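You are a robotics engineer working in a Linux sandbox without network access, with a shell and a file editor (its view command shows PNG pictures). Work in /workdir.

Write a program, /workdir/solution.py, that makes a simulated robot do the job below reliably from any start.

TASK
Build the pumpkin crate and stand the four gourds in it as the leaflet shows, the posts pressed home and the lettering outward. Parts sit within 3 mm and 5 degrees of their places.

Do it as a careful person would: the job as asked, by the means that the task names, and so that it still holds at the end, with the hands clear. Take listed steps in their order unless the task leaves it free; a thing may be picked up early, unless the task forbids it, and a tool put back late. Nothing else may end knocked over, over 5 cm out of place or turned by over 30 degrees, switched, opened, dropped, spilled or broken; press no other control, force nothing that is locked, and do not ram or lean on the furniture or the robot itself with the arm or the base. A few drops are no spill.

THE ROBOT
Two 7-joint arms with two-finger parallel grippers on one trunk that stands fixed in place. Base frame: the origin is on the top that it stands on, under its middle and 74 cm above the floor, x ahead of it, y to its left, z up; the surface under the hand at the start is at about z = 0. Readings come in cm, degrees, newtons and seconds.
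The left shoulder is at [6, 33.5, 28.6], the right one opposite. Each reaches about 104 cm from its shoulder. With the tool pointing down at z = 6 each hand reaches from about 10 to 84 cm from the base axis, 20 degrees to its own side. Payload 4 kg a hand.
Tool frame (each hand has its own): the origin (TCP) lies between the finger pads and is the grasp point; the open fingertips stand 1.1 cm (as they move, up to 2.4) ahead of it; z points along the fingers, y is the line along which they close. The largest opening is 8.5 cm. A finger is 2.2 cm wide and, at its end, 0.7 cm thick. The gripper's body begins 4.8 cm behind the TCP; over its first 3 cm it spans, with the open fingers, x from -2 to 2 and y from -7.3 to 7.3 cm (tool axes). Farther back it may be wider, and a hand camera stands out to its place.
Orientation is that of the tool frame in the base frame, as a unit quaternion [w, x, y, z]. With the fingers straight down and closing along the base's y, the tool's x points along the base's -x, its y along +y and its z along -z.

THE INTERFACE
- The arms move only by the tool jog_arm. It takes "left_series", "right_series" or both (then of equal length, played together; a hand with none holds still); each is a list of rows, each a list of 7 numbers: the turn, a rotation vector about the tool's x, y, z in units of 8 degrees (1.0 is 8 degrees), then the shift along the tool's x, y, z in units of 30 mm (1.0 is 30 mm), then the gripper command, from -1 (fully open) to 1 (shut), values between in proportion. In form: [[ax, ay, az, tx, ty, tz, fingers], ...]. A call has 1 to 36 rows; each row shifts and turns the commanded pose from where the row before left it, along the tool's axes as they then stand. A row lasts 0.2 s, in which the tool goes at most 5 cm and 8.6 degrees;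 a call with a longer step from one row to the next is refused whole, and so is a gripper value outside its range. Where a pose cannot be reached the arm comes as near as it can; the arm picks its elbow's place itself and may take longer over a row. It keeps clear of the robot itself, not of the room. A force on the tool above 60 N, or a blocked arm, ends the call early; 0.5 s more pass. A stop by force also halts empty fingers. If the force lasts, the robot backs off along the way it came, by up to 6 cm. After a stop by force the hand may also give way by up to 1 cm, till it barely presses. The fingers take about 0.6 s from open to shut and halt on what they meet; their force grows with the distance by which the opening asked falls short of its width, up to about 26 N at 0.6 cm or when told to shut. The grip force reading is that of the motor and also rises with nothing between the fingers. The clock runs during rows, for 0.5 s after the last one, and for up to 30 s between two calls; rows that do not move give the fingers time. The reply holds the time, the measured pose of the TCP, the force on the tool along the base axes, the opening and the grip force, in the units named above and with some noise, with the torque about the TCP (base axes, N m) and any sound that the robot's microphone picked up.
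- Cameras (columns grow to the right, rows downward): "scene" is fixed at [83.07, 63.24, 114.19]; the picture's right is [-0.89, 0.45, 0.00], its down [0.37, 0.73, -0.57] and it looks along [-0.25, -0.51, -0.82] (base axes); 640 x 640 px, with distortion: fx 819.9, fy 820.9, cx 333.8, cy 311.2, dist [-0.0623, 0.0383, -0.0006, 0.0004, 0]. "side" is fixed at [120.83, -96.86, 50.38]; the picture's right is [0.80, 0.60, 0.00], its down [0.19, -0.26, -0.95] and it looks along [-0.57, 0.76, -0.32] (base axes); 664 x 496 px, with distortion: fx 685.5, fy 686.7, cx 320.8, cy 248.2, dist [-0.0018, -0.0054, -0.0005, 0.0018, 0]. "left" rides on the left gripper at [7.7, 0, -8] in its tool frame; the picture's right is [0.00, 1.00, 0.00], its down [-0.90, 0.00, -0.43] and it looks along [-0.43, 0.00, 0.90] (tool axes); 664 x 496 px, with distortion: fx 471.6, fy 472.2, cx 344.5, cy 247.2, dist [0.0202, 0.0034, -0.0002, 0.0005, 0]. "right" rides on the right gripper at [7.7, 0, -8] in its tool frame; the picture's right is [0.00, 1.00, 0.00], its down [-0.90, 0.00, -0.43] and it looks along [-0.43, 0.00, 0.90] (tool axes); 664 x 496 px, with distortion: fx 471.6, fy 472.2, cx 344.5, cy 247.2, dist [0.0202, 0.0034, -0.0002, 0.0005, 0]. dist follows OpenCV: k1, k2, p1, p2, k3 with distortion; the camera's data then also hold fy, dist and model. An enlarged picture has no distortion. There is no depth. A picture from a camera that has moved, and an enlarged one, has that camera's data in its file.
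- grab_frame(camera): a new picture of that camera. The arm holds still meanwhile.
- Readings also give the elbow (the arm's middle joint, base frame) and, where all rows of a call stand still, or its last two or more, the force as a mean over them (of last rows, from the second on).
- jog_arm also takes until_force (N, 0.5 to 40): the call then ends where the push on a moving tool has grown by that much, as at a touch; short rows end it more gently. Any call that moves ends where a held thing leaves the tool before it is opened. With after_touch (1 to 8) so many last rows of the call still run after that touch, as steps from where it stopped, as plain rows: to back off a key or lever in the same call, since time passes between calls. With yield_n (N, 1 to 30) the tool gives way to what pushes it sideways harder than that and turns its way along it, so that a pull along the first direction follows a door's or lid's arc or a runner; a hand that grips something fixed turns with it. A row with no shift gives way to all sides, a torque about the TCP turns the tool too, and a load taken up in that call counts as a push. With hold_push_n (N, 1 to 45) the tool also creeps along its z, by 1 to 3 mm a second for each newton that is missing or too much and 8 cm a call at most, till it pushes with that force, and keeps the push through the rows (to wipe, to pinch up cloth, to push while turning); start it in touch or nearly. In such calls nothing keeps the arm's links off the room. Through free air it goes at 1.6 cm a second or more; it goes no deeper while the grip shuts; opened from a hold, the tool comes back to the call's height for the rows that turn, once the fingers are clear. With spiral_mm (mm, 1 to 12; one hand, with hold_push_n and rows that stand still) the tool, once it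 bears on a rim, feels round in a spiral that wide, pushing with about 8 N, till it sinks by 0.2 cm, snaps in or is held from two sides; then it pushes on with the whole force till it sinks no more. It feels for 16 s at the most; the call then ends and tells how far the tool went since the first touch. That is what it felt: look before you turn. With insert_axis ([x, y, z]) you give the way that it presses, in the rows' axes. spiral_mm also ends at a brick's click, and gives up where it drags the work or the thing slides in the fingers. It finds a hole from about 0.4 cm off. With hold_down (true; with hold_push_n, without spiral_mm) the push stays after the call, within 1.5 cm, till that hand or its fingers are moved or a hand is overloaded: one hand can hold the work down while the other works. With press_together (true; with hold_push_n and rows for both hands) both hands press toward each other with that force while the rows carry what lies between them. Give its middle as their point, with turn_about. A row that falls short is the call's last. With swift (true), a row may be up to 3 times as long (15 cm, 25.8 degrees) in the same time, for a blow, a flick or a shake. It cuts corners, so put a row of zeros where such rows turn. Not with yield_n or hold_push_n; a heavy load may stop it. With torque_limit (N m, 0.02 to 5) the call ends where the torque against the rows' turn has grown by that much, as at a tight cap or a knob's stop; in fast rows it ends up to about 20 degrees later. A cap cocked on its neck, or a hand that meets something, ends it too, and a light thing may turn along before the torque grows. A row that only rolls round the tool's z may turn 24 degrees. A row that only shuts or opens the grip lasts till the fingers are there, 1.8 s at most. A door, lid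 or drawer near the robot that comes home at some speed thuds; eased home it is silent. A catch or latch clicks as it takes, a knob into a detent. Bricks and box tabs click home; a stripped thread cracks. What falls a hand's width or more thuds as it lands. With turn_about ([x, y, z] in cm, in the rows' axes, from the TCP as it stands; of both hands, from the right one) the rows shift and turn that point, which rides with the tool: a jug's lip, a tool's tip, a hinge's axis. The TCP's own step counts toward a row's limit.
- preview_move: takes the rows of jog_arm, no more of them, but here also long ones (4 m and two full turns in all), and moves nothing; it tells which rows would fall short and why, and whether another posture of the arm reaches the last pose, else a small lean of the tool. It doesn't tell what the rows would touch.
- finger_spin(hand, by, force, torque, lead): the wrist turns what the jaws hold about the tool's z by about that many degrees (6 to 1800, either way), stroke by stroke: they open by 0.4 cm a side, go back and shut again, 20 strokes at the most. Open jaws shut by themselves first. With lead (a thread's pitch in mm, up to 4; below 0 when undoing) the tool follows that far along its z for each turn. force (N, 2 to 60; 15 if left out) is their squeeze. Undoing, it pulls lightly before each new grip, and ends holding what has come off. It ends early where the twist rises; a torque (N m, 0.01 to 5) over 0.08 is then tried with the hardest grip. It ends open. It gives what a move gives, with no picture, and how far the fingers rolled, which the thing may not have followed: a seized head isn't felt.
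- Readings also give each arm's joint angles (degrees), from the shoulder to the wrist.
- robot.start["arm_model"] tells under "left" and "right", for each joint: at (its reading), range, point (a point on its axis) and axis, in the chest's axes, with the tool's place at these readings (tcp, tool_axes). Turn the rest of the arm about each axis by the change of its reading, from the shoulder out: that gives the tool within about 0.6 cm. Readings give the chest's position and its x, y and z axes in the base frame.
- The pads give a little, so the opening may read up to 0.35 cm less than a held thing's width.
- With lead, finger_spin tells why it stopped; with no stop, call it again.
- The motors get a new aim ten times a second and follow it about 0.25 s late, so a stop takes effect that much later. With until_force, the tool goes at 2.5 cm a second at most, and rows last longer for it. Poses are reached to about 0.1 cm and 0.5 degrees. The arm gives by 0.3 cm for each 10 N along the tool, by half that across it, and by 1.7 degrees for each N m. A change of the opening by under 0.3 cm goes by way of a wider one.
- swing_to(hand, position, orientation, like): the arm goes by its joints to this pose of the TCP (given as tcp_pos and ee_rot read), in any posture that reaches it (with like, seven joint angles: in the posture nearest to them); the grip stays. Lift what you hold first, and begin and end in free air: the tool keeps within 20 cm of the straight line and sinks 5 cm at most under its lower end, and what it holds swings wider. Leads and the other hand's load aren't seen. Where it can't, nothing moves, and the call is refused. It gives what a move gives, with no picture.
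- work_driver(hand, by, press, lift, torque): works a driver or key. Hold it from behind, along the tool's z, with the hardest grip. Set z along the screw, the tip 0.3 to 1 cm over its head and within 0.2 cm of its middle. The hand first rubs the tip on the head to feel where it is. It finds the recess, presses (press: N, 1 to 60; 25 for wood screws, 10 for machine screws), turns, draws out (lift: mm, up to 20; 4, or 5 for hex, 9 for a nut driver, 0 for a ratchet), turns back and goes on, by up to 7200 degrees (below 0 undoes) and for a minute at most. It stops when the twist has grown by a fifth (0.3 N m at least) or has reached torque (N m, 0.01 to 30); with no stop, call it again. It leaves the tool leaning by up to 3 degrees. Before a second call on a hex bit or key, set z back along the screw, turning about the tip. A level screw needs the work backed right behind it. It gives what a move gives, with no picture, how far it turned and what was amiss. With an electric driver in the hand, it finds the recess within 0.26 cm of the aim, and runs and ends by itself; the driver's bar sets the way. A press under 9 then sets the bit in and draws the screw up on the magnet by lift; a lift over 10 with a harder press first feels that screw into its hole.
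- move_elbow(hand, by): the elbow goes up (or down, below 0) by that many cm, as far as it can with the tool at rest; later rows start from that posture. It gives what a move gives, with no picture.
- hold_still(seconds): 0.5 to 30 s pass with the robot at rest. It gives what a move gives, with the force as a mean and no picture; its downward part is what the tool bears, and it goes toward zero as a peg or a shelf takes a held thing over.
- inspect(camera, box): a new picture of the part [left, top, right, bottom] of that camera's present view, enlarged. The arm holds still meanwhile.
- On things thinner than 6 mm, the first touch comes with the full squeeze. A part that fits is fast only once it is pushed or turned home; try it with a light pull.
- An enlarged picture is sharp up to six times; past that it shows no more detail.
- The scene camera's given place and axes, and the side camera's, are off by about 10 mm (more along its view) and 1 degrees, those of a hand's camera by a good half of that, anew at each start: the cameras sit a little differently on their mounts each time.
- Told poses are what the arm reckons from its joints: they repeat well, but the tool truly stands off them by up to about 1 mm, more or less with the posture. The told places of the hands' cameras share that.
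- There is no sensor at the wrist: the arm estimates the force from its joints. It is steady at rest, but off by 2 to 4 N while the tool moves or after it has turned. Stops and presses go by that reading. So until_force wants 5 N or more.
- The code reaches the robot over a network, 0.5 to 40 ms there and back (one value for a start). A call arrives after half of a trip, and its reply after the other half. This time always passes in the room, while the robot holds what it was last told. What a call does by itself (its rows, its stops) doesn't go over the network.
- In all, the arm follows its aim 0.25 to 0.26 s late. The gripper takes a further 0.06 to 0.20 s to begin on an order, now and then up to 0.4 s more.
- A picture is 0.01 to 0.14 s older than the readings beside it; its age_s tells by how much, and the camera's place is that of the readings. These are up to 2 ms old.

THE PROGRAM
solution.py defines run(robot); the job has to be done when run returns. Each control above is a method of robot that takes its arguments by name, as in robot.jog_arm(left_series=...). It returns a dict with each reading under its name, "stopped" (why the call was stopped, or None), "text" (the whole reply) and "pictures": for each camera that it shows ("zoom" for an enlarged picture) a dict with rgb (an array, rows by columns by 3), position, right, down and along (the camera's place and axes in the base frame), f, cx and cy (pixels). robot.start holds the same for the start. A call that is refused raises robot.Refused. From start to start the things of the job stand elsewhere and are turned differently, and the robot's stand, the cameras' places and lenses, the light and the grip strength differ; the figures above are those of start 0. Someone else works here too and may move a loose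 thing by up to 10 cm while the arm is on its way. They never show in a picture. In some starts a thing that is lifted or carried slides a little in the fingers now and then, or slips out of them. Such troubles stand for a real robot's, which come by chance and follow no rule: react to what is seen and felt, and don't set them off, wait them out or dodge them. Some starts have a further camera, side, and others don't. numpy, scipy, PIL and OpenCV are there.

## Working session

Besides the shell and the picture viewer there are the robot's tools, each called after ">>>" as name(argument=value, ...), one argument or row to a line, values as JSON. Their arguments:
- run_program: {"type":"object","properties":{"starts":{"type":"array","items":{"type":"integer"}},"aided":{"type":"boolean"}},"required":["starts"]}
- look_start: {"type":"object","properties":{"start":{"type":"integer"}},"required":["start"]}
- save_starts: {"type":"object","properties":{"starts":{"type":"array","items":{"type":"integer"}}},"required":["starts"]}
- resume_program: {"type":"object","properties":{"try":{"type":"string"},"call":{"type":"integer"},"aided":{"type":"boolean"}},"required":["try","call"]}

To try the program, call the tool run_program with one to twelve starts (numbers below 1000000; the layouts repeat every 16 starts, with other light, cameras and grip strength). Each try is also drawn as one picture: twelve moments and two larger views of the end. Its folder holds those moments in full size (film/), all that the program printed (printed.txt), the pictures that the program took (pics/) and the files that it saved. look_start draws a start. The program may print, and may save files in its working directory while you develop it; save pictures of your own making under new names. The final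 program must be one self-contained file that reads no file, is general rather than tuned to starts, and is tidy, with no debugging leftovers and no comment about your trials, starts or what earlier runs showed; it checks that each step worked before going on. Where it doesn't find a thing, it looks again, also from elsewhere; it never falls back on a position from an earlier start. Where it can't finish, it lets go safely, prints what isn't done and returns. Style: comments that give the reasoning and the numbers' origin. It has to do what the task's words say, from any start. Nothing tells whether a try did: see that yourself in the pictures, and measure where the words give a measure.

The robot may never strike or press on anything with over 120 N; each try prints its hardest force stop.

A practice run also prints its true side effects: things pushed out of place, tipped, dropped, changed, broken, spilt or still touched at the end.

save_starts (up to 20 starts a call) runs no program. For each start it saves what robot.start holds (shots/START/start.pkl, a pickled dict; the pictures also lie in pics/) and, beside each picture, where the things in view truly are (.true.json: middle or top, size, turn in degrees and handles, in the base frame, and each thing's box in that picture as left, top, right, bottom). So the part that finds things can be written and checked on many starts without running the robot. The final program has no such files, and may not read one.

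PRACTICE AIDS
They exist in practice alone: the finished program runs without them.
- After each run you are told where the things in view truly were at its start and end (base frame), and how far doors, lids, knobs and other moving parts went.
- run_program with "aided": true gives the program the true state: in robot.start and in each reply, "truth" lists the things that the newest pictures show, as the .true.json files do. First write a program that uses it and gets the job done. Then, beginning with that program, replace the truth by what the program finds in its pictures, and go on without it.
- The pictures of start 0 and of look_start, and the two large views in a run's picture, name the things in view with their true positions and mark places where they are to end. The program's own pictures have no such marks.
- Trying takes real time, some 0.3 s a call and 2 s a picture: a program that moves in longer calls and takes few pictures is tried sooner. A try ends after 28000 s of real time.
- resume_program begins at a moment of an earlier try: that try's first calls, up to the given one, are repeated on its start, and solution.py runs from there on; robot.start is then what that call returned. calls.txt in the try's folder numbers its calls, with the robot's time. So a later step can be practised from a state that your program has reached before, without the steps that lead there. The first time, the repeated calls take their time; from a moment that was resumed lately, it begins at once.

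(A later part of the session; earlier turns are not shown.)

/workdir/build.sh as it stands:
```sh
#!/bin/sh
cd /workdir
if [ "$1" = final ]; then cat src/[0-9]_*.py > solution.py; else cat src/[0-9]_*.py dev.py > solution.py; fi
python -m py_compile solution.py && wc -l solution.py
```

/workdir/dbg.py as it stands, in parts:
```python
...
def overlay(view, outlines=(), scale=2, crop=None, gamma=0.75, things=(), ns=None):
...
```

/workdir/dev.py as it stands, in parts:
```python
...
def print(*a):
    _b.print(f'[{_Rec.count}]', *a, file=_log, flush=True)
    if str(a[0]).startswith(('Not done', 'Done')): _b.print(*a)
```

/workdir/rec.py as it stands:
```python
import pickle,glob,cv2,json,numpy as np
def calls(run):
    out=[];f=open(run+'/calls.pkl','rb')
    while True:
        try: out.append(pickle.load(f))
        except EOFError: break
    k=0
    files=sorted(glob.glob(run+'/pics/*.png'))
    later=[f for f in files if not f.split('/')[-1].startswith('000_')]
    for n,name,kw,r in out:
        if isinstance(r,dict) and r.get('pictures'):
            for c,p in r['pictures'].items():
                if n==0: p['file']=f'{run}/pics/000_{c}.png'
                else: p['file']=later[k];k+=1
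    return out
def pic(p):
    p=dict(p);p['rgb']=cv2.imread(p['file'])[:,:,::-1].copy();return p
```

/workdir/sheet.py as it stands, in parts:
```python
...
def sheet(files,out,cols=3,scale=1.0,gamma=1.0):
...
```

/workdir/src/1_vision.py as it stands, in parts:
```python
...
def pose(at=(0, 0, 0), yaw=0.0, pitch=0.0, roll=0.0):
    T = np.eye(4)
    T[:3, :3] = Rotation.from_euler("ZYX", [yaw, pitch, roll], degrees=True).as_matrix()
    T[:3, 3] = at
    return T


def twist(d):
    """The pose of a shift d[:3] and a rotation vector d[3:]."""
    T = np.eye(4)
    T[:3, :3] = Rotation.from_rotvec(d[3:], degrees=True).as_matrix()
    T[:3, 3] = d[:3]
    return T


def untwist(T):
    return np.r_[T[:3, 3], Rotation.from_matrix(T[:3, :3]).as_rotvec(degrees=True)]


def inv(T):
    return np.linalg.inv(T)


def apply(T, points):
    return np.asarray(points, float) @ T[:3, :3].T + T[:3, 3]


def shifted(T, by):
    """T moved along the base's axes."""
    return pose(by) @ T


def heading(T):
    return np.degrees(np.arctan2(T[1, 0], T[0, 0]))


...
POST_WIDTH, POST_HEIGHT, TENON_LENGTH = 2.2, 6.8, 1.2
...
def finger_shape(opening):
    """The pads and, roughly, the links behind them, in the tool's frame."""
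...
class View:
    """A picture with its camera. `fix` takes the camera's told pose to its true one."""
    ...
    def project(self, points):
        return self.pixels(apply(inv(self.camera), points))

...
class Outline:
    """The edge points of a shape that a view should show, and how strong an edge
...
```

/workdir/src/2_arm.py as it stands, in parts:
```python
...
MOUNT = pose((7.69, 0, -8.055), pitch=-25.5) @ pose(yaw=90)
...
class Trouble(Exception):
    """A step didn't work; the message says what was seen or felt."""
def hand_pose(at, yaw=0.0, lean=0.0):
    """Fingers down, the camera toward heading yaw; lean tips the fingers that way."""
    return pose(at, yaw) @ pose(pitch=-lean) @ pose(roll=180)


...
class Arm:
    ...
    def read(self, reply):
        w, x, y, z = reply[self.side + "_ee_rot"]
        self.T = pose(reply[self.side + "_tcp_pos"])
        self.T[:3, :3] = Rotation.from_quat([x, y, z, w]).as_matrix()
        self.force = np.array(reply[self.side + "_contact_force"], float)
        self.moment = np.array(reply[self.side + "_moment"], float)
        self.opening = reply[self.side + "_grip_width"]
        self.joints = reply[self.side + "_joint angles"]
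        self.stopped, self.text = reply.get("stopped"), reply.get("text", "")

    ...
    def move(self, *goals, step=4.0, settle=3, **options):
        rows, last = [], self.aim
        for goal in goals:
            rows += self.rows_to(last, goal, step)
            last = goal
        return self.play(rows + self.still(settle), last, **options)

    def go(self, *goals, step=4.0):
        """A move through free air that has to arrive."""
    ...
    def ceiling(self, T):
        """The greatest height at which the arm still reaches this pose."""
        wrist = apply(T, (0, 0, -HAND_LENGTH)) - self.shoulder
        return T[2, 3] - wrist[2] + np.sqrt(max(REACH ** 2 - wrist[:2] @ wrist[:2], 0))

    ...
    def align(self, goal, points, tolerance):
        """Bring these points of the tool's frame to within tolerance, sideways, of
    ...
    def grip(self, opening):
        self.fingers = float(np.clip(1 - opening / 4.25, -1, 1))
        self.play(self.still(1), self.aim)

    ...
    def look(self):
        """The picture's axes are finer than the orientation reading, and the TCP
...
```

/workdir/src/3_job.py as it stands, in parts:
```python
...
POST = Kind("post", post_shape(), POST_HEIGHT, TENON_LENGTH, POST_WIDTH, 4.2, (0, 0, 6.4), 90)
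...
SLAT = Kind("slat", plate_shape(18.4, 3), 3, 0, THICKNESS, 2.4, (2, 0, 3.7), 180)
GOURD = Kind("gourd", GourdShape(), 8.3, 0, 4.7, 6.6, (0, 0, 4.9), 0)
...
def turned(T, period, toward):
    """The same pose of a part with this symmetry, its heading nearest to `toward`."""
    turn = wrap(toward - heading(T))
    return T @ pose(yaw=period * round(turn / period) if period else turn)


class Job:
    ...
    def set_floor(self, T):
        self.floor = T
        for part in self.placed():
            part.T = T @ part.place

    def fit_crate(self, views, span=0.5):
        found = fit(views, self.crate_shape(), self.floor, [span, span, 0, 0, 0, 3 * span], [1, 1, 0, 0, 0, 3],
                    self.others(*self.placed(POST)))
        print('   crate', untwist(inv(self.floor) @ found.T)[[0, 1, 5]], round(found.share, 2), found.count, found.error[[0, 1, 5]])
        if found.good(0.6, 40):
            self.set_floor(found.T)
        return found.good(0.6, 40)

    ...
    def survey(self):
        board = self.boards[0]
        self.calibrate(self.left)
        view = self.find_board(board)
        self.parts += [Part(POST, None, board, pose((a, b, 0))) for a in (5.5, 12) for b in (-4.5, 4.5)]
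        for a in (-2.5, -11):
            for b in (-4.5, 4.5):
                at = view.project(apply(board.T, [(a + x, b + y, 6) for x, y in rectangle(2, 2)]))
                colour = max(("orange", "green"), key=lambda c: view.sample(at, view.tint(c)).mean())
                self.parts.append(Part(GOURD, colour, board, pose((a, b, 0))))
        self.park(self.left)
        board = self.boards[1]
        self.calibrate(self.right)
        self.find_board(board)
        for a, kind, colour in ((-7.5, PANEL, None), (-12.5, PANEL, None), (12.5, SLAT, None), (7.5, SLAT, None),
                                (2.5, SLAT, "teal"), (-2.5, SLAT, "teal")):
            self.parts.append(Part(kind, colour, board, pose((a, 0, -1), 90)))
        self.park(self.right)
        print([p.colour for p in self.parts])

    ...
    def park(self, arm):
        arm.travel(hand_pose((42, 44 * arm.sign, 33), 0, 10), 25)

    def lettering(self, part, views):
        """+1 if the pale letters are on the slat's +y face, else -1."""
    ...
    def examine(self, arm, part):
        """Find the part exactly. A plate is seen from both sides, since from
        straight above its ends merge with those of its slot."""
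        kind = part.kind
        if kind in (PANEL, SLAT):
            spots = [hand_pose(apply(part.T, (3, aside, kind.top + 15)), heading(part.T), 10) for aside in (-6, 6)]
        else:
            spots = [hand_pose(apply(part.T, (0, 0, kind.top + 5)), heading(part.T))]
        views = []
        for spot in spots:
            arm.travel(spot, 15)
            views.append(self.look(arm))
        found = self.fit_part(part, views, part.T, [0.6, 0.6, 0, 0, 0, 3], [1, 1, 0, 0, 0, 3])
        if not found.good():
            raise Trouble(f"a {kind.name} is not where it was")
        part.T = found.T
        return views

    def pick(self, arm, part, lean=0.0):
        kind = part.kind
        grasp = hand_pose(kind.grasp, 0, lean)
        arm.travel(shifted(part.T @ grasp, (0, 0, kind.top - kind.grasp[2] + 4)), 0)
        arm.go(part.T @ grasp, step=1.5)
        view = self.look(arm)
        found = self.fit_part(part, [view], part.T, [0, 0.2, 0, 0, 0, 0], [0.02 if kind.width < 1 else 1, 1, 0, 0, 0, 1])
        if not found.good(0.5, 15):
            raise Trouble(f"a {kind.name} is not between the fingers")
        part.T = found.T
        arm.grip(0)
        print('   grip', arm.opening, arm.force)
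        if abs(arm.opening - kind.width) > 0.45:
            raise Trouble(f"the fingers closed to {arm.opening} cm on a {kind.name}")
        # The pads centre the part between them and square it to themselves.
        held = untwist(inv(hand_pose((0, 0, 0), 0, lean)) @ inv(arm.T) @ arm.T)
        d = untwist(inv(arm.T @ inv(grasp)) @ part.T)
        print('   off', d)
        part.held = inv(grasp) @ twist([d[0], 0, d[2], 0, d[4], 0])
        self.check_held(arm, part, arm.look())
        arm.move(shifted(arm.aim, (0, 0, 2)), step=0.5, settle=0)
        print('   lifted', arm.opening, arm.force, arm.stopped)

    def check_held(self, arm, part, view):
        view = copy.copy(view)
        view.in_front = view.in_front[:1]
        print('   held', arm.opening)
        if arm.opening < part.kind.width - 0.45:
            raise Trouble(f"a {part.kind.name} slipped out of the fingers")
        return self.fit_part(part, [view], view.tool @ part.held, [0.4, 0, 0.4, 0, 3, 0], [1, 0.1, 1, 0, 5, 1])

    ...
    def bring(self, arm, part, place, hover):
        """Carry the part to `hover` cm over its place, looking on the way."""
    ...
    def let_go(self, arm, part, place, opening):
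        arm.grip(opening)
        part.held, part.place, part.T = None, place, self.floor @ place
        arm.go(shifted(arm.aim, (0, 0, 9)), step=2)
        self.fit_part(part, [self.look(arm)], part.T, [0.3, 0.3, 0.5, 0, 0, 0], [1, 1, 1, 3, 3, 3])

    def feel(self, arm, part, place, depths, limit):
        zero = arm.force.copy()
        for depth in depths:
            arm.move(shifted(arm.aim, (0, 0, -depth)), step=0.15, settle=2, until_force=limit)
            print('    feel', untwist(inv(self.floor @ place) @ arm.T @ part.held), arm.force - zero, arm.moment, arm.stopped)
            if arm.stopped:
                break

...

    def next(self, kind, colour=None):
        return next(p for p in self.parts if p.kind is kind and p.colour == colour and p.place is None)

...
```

View /workdir/v/t.png

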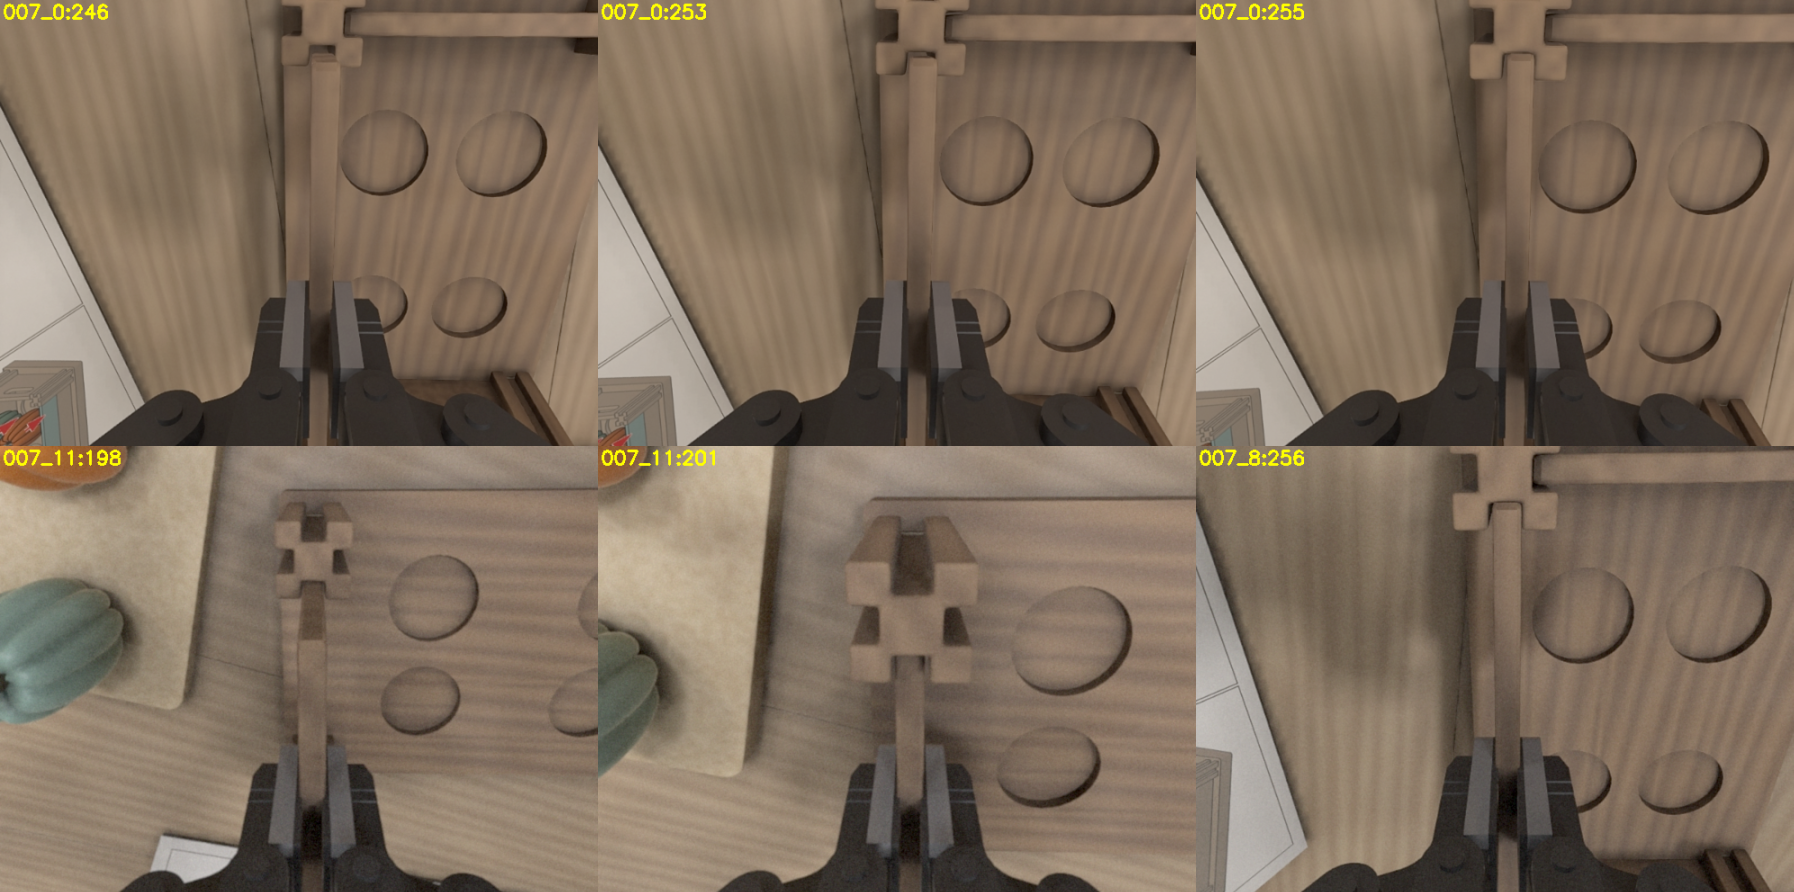

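```bash
cd /workdir && cat > held.py <<'E'
# true in-hand position at each picture (aided runs)
import rec,sys,numpy as np
from scipy.spatial.transform import Rotation
for run in sys.argv[1:]:
    C=rec.calls(run);last=None;out=[];prev=None
    for n,name,kw,r in C:
        if not isinstance(r,dict): continue
        if 'left_tcp_pos' in r: last=r
        if name=='grab_frame' and kw['camera'] in('left','right'):
            s=kw['camera']
            if last[s+'_gripper_force']<8: prev=None;continue
            p=np.array(last[s+'_tcp_pos']);w,x,y,z=last[s+'_ee_rot'];R=Rotation.from_quat([x,y,z,w]).as_matrix()
            th=[t for t in r['truth'] if 'floor' not in t['name'] and 'board' not in t['name']]
            if not th: continue
            t=min(th,key=lambda t:np.linalg.norm(np.array(t['centre'])-p))
            d=R.T@(np.array(t['centre'])-p)
            if prev is None: out.append('\n'+run[-7:]+' '+t['name'][-6:])
            out.append(f"{n}:({d[0]:.2f},{d[1]:.2f},{d[2]:.2f};{t['tilt']})");prev=d
    print(' '.join(out))
E
python held.py runs/007_start*
```

```text
_start0 r post 40:(-0.21,0.05,3.73;0) 43:(-0.21,0.08,3.74;0) 45:(-0.23,-0.02,3.75;0) 47:(-0.32,0.06,3.67;0) 63:(-0.60,0.07,0.26;0) 
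_start0 r post 75:(-0.15,-0.00,3.48;0) 78:(-0.21,0.03,3.49;0) 80:(-0.19,-0.02,3.46;0) 82:(-0.14,-0.05,3.44;0) 97:(-0.33,0.01,0.29;0) 
_start0 r post 109:(-0.03,0.08,3.51;0) 112:(-0.10,0.03,3.53;0) 114:(-0.09,0.05,3.53;0) 116:(-0.04,0.03,3.54;0) 132:(-0.43,0.04,0.25;0) 
_start0 r post 144:(0.08,0.08,3.61;0) 147:(0.07,0.08,3.62;0) 149:(0.09,0.05,3.57;0) 151:(0.05,0.04,3.58;0) 167:(-0.21,-0.01,0.27;0) 
_start0  panel 182:(-0.14,0.04,2.32;0) 185:(-0.14,0.05,2.26;0) 187:(-0.05,0.06,2.30;0) 189:(-0.08,0.01,2.28;0) 197:(-0.05,0.01,2.35;0) 
_start0  panel 212:(-0.06,0.03,2.10;0) 215:(-0.07,0.03,2.10;0) 217:(0.02,0.04,2.06;0) 219:(0.06,-0.01,2.07;0) 224:(0.01,-0.01,2.06;3) 
_start0 n slat 239:(-2.19,0.04,2.22;0) 242:(-2.15,-0.03,2.17;0) 244:(-2.13,0.07,2.20;0) 246:(-2.19,0.04,2.23;0) 253:(-2.15,0.06,2.05;3) 255:(-2.07,0.09,1.83;8)

start11 r post 40:(0.02,0.07,3.60;0) 43:(-0.03,-0.01,3.63;0) 45:(-0.03,0.13,3.54;0) 47:(-0.04,0.08,3.55;0) 63:(-0.27,0.07,1.48;0) 
start11 r post 75:(0.07,0.02,3.51;0) 78:(-0.01,0.02,3.50;0) 80:(-0.09,0.03,3.50;0) 82:(0.03,0.06,3.51;0) 98:(-0.09,0.05,1.38;0) 
start11 r post 110:(-0.10,0.04,3.56;0) 113:(-0.13,0.04,3.55;0) 115:(-0.09,0.07,3.57;1) 117:(-0.00,0.01,3.56;0) 132:(-0.22,0.07,0.85;0) 
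start11 r post 144:(0.09,0.02,3.45;0) 147:(0.05,0.04,3.45;0) 149:(0.04,0.05,3.37;0) 151:(0.06,0.05,3.43;0) 167:(-0.11,0.09,0.68;0) 
start11  panel 182:(-0.07,-0.01,2.30;0) 185:(-0.01,-0.05,2.35;0) 187:(-0.17,-0.07,2.30;1) 189:(-0.23,-0.15,2.32;1) 198:(-0.24,-0.17,2.94;0) 201:(-0.22,-0.11,2.96;0)

_start8 r post 41:(-1.23,-0.01,3.27;0) 44:(-1.19,-0.04,3.33;0) 46:(-1.24,0.03,3.30;20) 48:(-1.19,0.00,3.28;0) 65:(-1.20,-0.01,3.24;0) 
_start8 r post 77:(-0.03,-0.04,3.46;0) 80:(-0.02,-0.03,3.46;0) 82:(-0.05,-0.06,3.43;0) 84:(-0.06,-0.02,3.49;0) 99:(-0.05,-0.06,3.46;0) 
_start8 r post 111:(0.01,0.02,3.52;0) 114:(0.02,-0.05,3.53;0) 116:(0.01,-0.05,3.56;0) 118:(-0.04,-0.04,3.46;0) 133:(-0.04,0.01,3.50;0) 
_start8 r post 145:(-0.09,-0.01,3.57;0) 148:(-0.07,0.02,3.55;0) 150:(-0.07,0.02,3.58;0) 152:(0.00,0.05,3.56;0) 168:(-0.06,-0.02,3.56;0) 
_start8  panel 183:(-0.01,0.01,2.25;0) 186:(-0.02,0.03,2.20;0) 188:(-0.04,0.03,2.21;0) 190:(-0.09,-0.00,2.25;0) 196:(-0.00,-0.03,2.27;0) 
_start8  panel 211:(0.12,0.04,2.17;0) 214:(0.11,0.02,2.15;0) 216:(0.03,0.01,2.14;0) 218:(0.01,0.01,2.12;0) 225:(0.09,-0.08,2.12;0) 
_start8 n slat 240:(-2.15,0.04,2.20;1) 243:(-2.17,0.06,2.20;0) 245:(-2.10,0.00,2.24;0) 247:(-2.10,-0.02,2.19;0) 254:(-2.15,0.04,2.13;2) 256:(-2.11,-0.04,1.83;8)
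```

```bash
cd /workdir && cat > lab.py <<'E'
# offline access to a dev run: views with calibration from the log
import rec,re,glob,pickle,sheet,dbg,builtins
exec(''.join(open(f).read() for f in sorted(glob.glob('/workdir/src/[0-9]_*.py'))))
np.set_printoptions(precision=2,suppress=True,linewidth=170)
def tool(r,s):
    w,x,y,z=r[s+'_ee_rot'];T=pose(r[s+'_tcp_pos']);T[:3,:3]=Rotation.from_quat([x,y,z,w]).as_matrix();return T
def load(tag):
    run='/workdir/runs/'+tag.replace('_','_start');C=rec.calls(run)
    cal=[twist(np.array(m.split(),float)) for m in re.findall(r'cal \[([-\d. ]+)\] \[',open(run+'/log.txt').read())]
    fix=dict(zip(('left','right'),cal));V={}
    for n,name,kw,r in C:
        if not isinstance(r,dict): continue
        if 'left_tcp_pos' in r: last=r
        if name=='grab_frame' and kw['camera'] in fix:
            V[n]=(kw['camera'],r,last)
    def get(n):
        s,r,last=V[n];v=View(rec.pic(r['pictures'][s]));v.tool=v.told@inv(MOUNT);v.tool[:3,3]=last[s+'_tcp_pos']
        v.told=v.tool@MOUNT;v.camera=v.told@fix[s];v.in_front=[(finger_shape(last[s+'_grip_width']),v.tool)];v.truth=r.get('truth');v.last=last;return v
    get.ns=sorted(V);get.C=C
    return get
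E
cat > t7.py <<'E'
from lab import *
ims=[]
for tag,ns in (('007_0',(239,242,244,246)),('007_8',(240,243,245,247))):
    g=load(tag)
    for n in ns:
        v=g(n);held=inv(hand_pose((2.15,0,3.7)))
        o=Outline(v,SLAT.shape,v.tool@held,(),3)
        im=dbg.overlay(v,[o],5);c=v.project(apply(v.tool@held,(9.2,0,3)))*5;c=c.astype(int)
        ims.append(im[max(c[1]-150,0):c[1]+250,c[0]-200:c[0]+200])
sheet.sheet(ims,'v/t.png',4,1)
E
python t7.py
```

```text
(no output)
```

View /workdir/v/t.png

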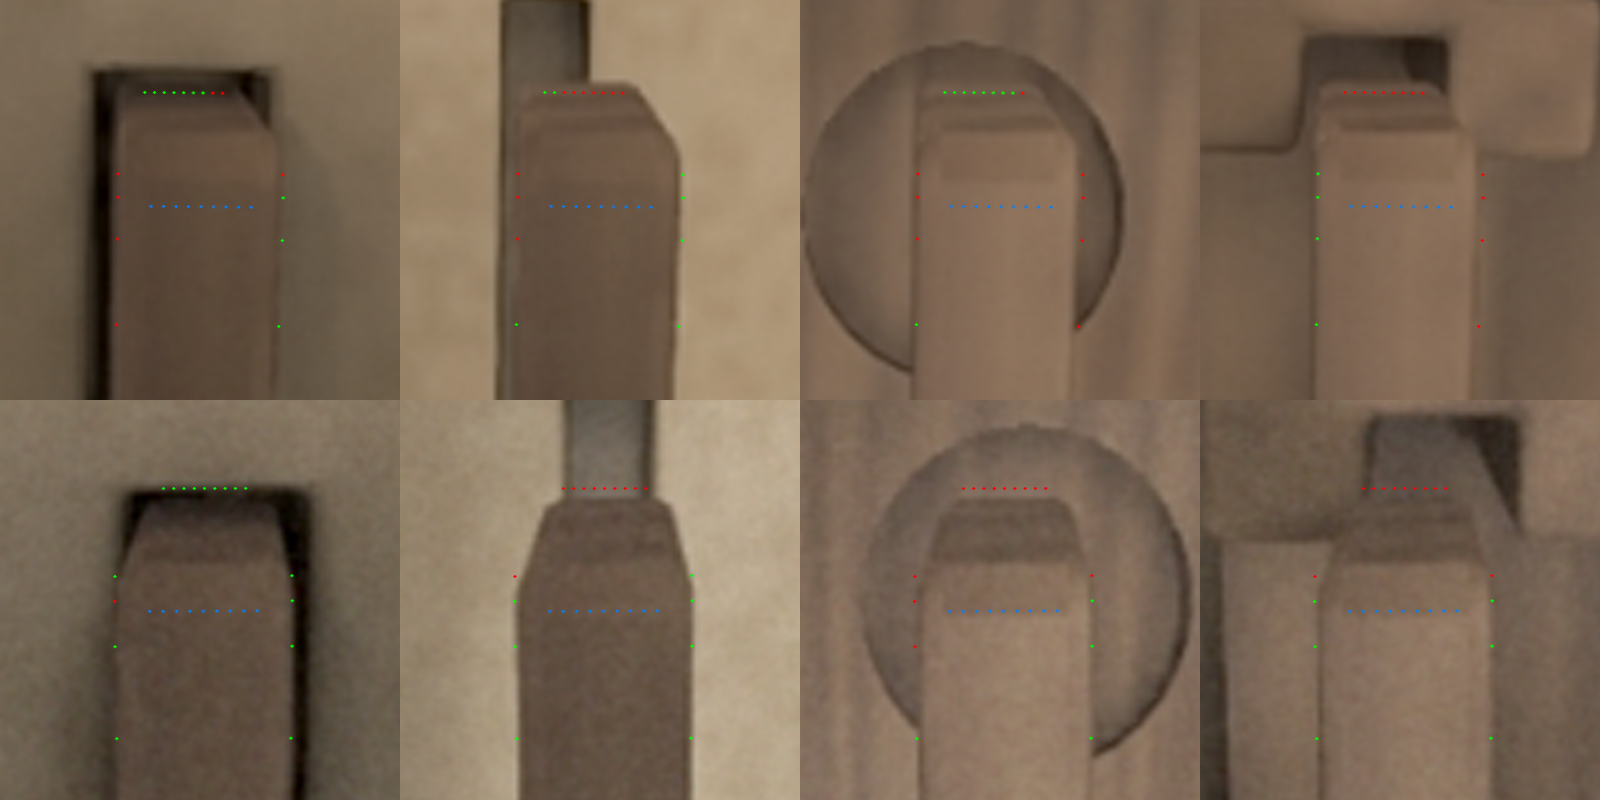

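```bash
cd /workdir
python - <<'E'
s=open('/workdir/src/3_job.py').read()
s=s.replace("spots = [hand_pose(apply(part.T, (3, aside, kind.top + 15)), heading(part.T), 10) for aside in (-6, 6)]",
 "spots = [hand_pose(apply(part.T, (-3, aside, kind.top + 16)), heading(part.T), 25) for aside in (-8, 8)]")
s=s.replace("""        held = untwist(inv(hand_pose((0, 0, 0), 0, lean)) @ inv(arm.T) @ arm.T)
""","")
s=s.replace("[0.02 if kind.width < 1 else 1, 1, 0, 0, 0, 1])","[0 if kind.width < 1 else 1, 1, 0, 0, 0, 1])")
s=s.replace("[0.4, 0, 0.4, 0, 3, 0], [1, 0.1, 1, 0, 5, 1])","[0.4, 0, 1.0, 0, 3, 0], [1, 0.1, 1, 0, 5, 1])")
a=s.index("    def feel(");b=s.index("    def next(")
s=s[:a]+'''    def lower(self, arm, part, place, to, force, step=0.2):
        """Straight down till the part's origin is `to` cm over its place or it bears
        on something; returns the height that it has got to."""
        height = lambda: (inv(self.floor @ place) @ arm.T @ part.held)[2, 3]
        arm.move(shifted(arm.aim, (0, 0, to - height())), step=step, settle=0, until_force=force)
        print('    lower', untwist(inv(self.floor @ place) @ arm.T @ part.held), arm.force, bool(arm.stopped), arm.heard)
        return height()

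    def set_post(self, part, socket):
        arm = self.left
        place = pose((*socket, 0), -90)
        lean = next(l for l in (0, 10, 20, 30) if l == 30 or arm.ceiling(self.floor @ place @ hand_pose(POST.grasp, 0, l)) > 20)
        print('POST', socket, lean)
        part.T = turned(part.T, 90, 0)
        arm.grip(POST.opening)
        self.examine(arm, part)
        self.pick(arm, part, lean)
        over, _ = self.bring(arm, part, place, TENON_LENGTH + 1.2)
        arm.align(over(TENON_LENGTH + 1.2), [apply(part.held, (0, 0, -TENON_LENGTH))], 0.06)
        self.lower(arm, part, place, -0.8, 12)
        if "snap" not in arm.heard:
            self.lower(arm, part, place, -1.0, 20)
            if "snap" not in arm.heard:
                self.check_held(arm, part, self.look(arm))
                raise Trouble("no snap")
        self.let_go(arm, part, place, POST.opening)

    def thread(self, arm, part, place):
        kind = part.kind
        half, top = kind.shape.boxes[0][1][0], POST_HEIGHT - place[2, 3]

        def at(x, y, z, rise=0.0):
            plate = pose((x - half, y, top + z), pitch=-np.degrees(rise / half / 2)) @ pose((half, 0, 0))
            return self.floor @ place @ plate @ inv(part.held)

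        inward = 0.72 * np.sign(apply(inv(place), (0, 0, 0))[1])
        arm.go(at(0, inward, 1.6))
        self.lower(arm, part, place, top - 1.5, 10)
        d = untwist(inv(self.floor @ place) @ arm.T @ part.held)
        grasp = pose(kind.grasp)
        part.held = part.held @ grasp @ pose((0, 0, top - (d[2] - kind.grasp[0] * np.radians(d[4]))), pitch=-d[4]) @ inv(grasp)
        print('    touched', untwist(inv(self.floor @ place) @ arm.T @ part.held))
        arm.move(at(0, inward, 0.6), at(0.2, 0, 0.4, 0.9))
        view = self.look(arm)
        self.fit_crate([view], 0.2)
        self.check_held(arm, part, view)
        arm.align(at(0.2, 0, 0.4, 0.9), apply(part.held, [(half, 0, 0), (-half, 0, 0)]), 0.04)
        arm.move(at(0.2, 0, -0.5, 0.9), at(-0.1, 0, -0.5, 0.9), step=0.15, settle=2)
        print('    far end in', untwist(inv(at(-0.1, 0, -0.5, 0.9) @ part.held) @ arm.T @ part.held), arm.force, arm.moment)
        keep = self.floor
        self.fit_crate([self.look(arm)], 0.2)
        self.floor, keep = keep, self.floor
        arm.move(at(-0.13, 0, -0.5, 0.6), at(-0.15, 0, -0.5, 0.3), at(-0.15, 0, -0.5), at(-0.1, 0, -0.9), step=0.2, settle=1)
        print('    near end in', untwist(inv(at(-0.1, 0, -0.9) @ part.held) @ arm.T @ part.held), arm.force, arm.moment)
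        self.set_floor(keep)
        self.lower(arm, part, place, 0.8, 8, 0.5)
        return not arm.stopped and self.lower(arm, part, place, -0.8, 8) < 1.2

    def set_wall(self, part, place):
        arm, kind = self.right, part.kind
        print('WALL', kind.name, part.colour, place[:3, 3])
        arm.grip(kind.opening)
        part.T = turned(part.T, 180, 90)
        views = self.examine(arm, part)
        if part.colour and self.lettering(part, views) != np.sign(place[1, 3]):
            part.T = turned(part.T, 180, -90)
            self.examine(arm, part)
        self.pick(arm, part)
        hover = POST_HEIGHT - place[2, 3] + 2
        over, views = self.bring(arm, part, place, hover)
        for _ in range(3):
            if self.thread(arm, part, place):
                return self.let_go(arm, part, place, kind.opening)
            print('   BLOCKED')
            self.check_held(arm, part, self.look(arm))
            arm.move(shifted(arm.aim, (0, 0, over(hover + 1)[2, 3] - arm.aim[2, 3])), step=0.5)
            self.fit_crate([self.look(arm)])
        raise Trouble("blocked")

    def set_gourd(self, part, seat):
        arm = self.left
        print('GOURD', part.colour, seat)
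        place = pose((*seat, -0.4), -90)
        part.T = turned(part.T, 0, heading(part.board.T))
        arm.grip(GOURD.opening)
        self.examine(arm, part)
        self.pick(arm, part)
        over, _ = self.bring(arm, part, place, 8.5)
        arm.align(over(8.5), [apply(part.held, (0, 0, 0))], 0.06)
        self.lower(arm, part, place, 1.5, 8, 0.5)
        self.check_held(arm, part, self.look(arm))
        self.lower(arm, part, place, -0.8, 6, 0.15)
        self.let_go(arm, part, place, arm.opening + 0.9)

'''+s[b:]
s=s.replace("""        self.park(self.left)


def run""","""        self.park(self.left)
        print("Done")


def run""")
open('/workdir/src/3_job.py','w').write(s)
s=open('/workdir/src/2_arm.py').read()
s=s.replace('''        self.stopped, self.text = reply.get("stopped"), reply.get("text", "")''','''        self.stopped, self.heard = reply.get("stopped"), reply.get("heard") or ""''')
open('/workdir/src/2_arm.py','w').write(s)
E
./build.sh; nproc; free -g | head -2
```

```text
1098 solution.py
2
               total        used        free      shared  buff/cache   available
Mem:               3           0           3           0           0           3
```

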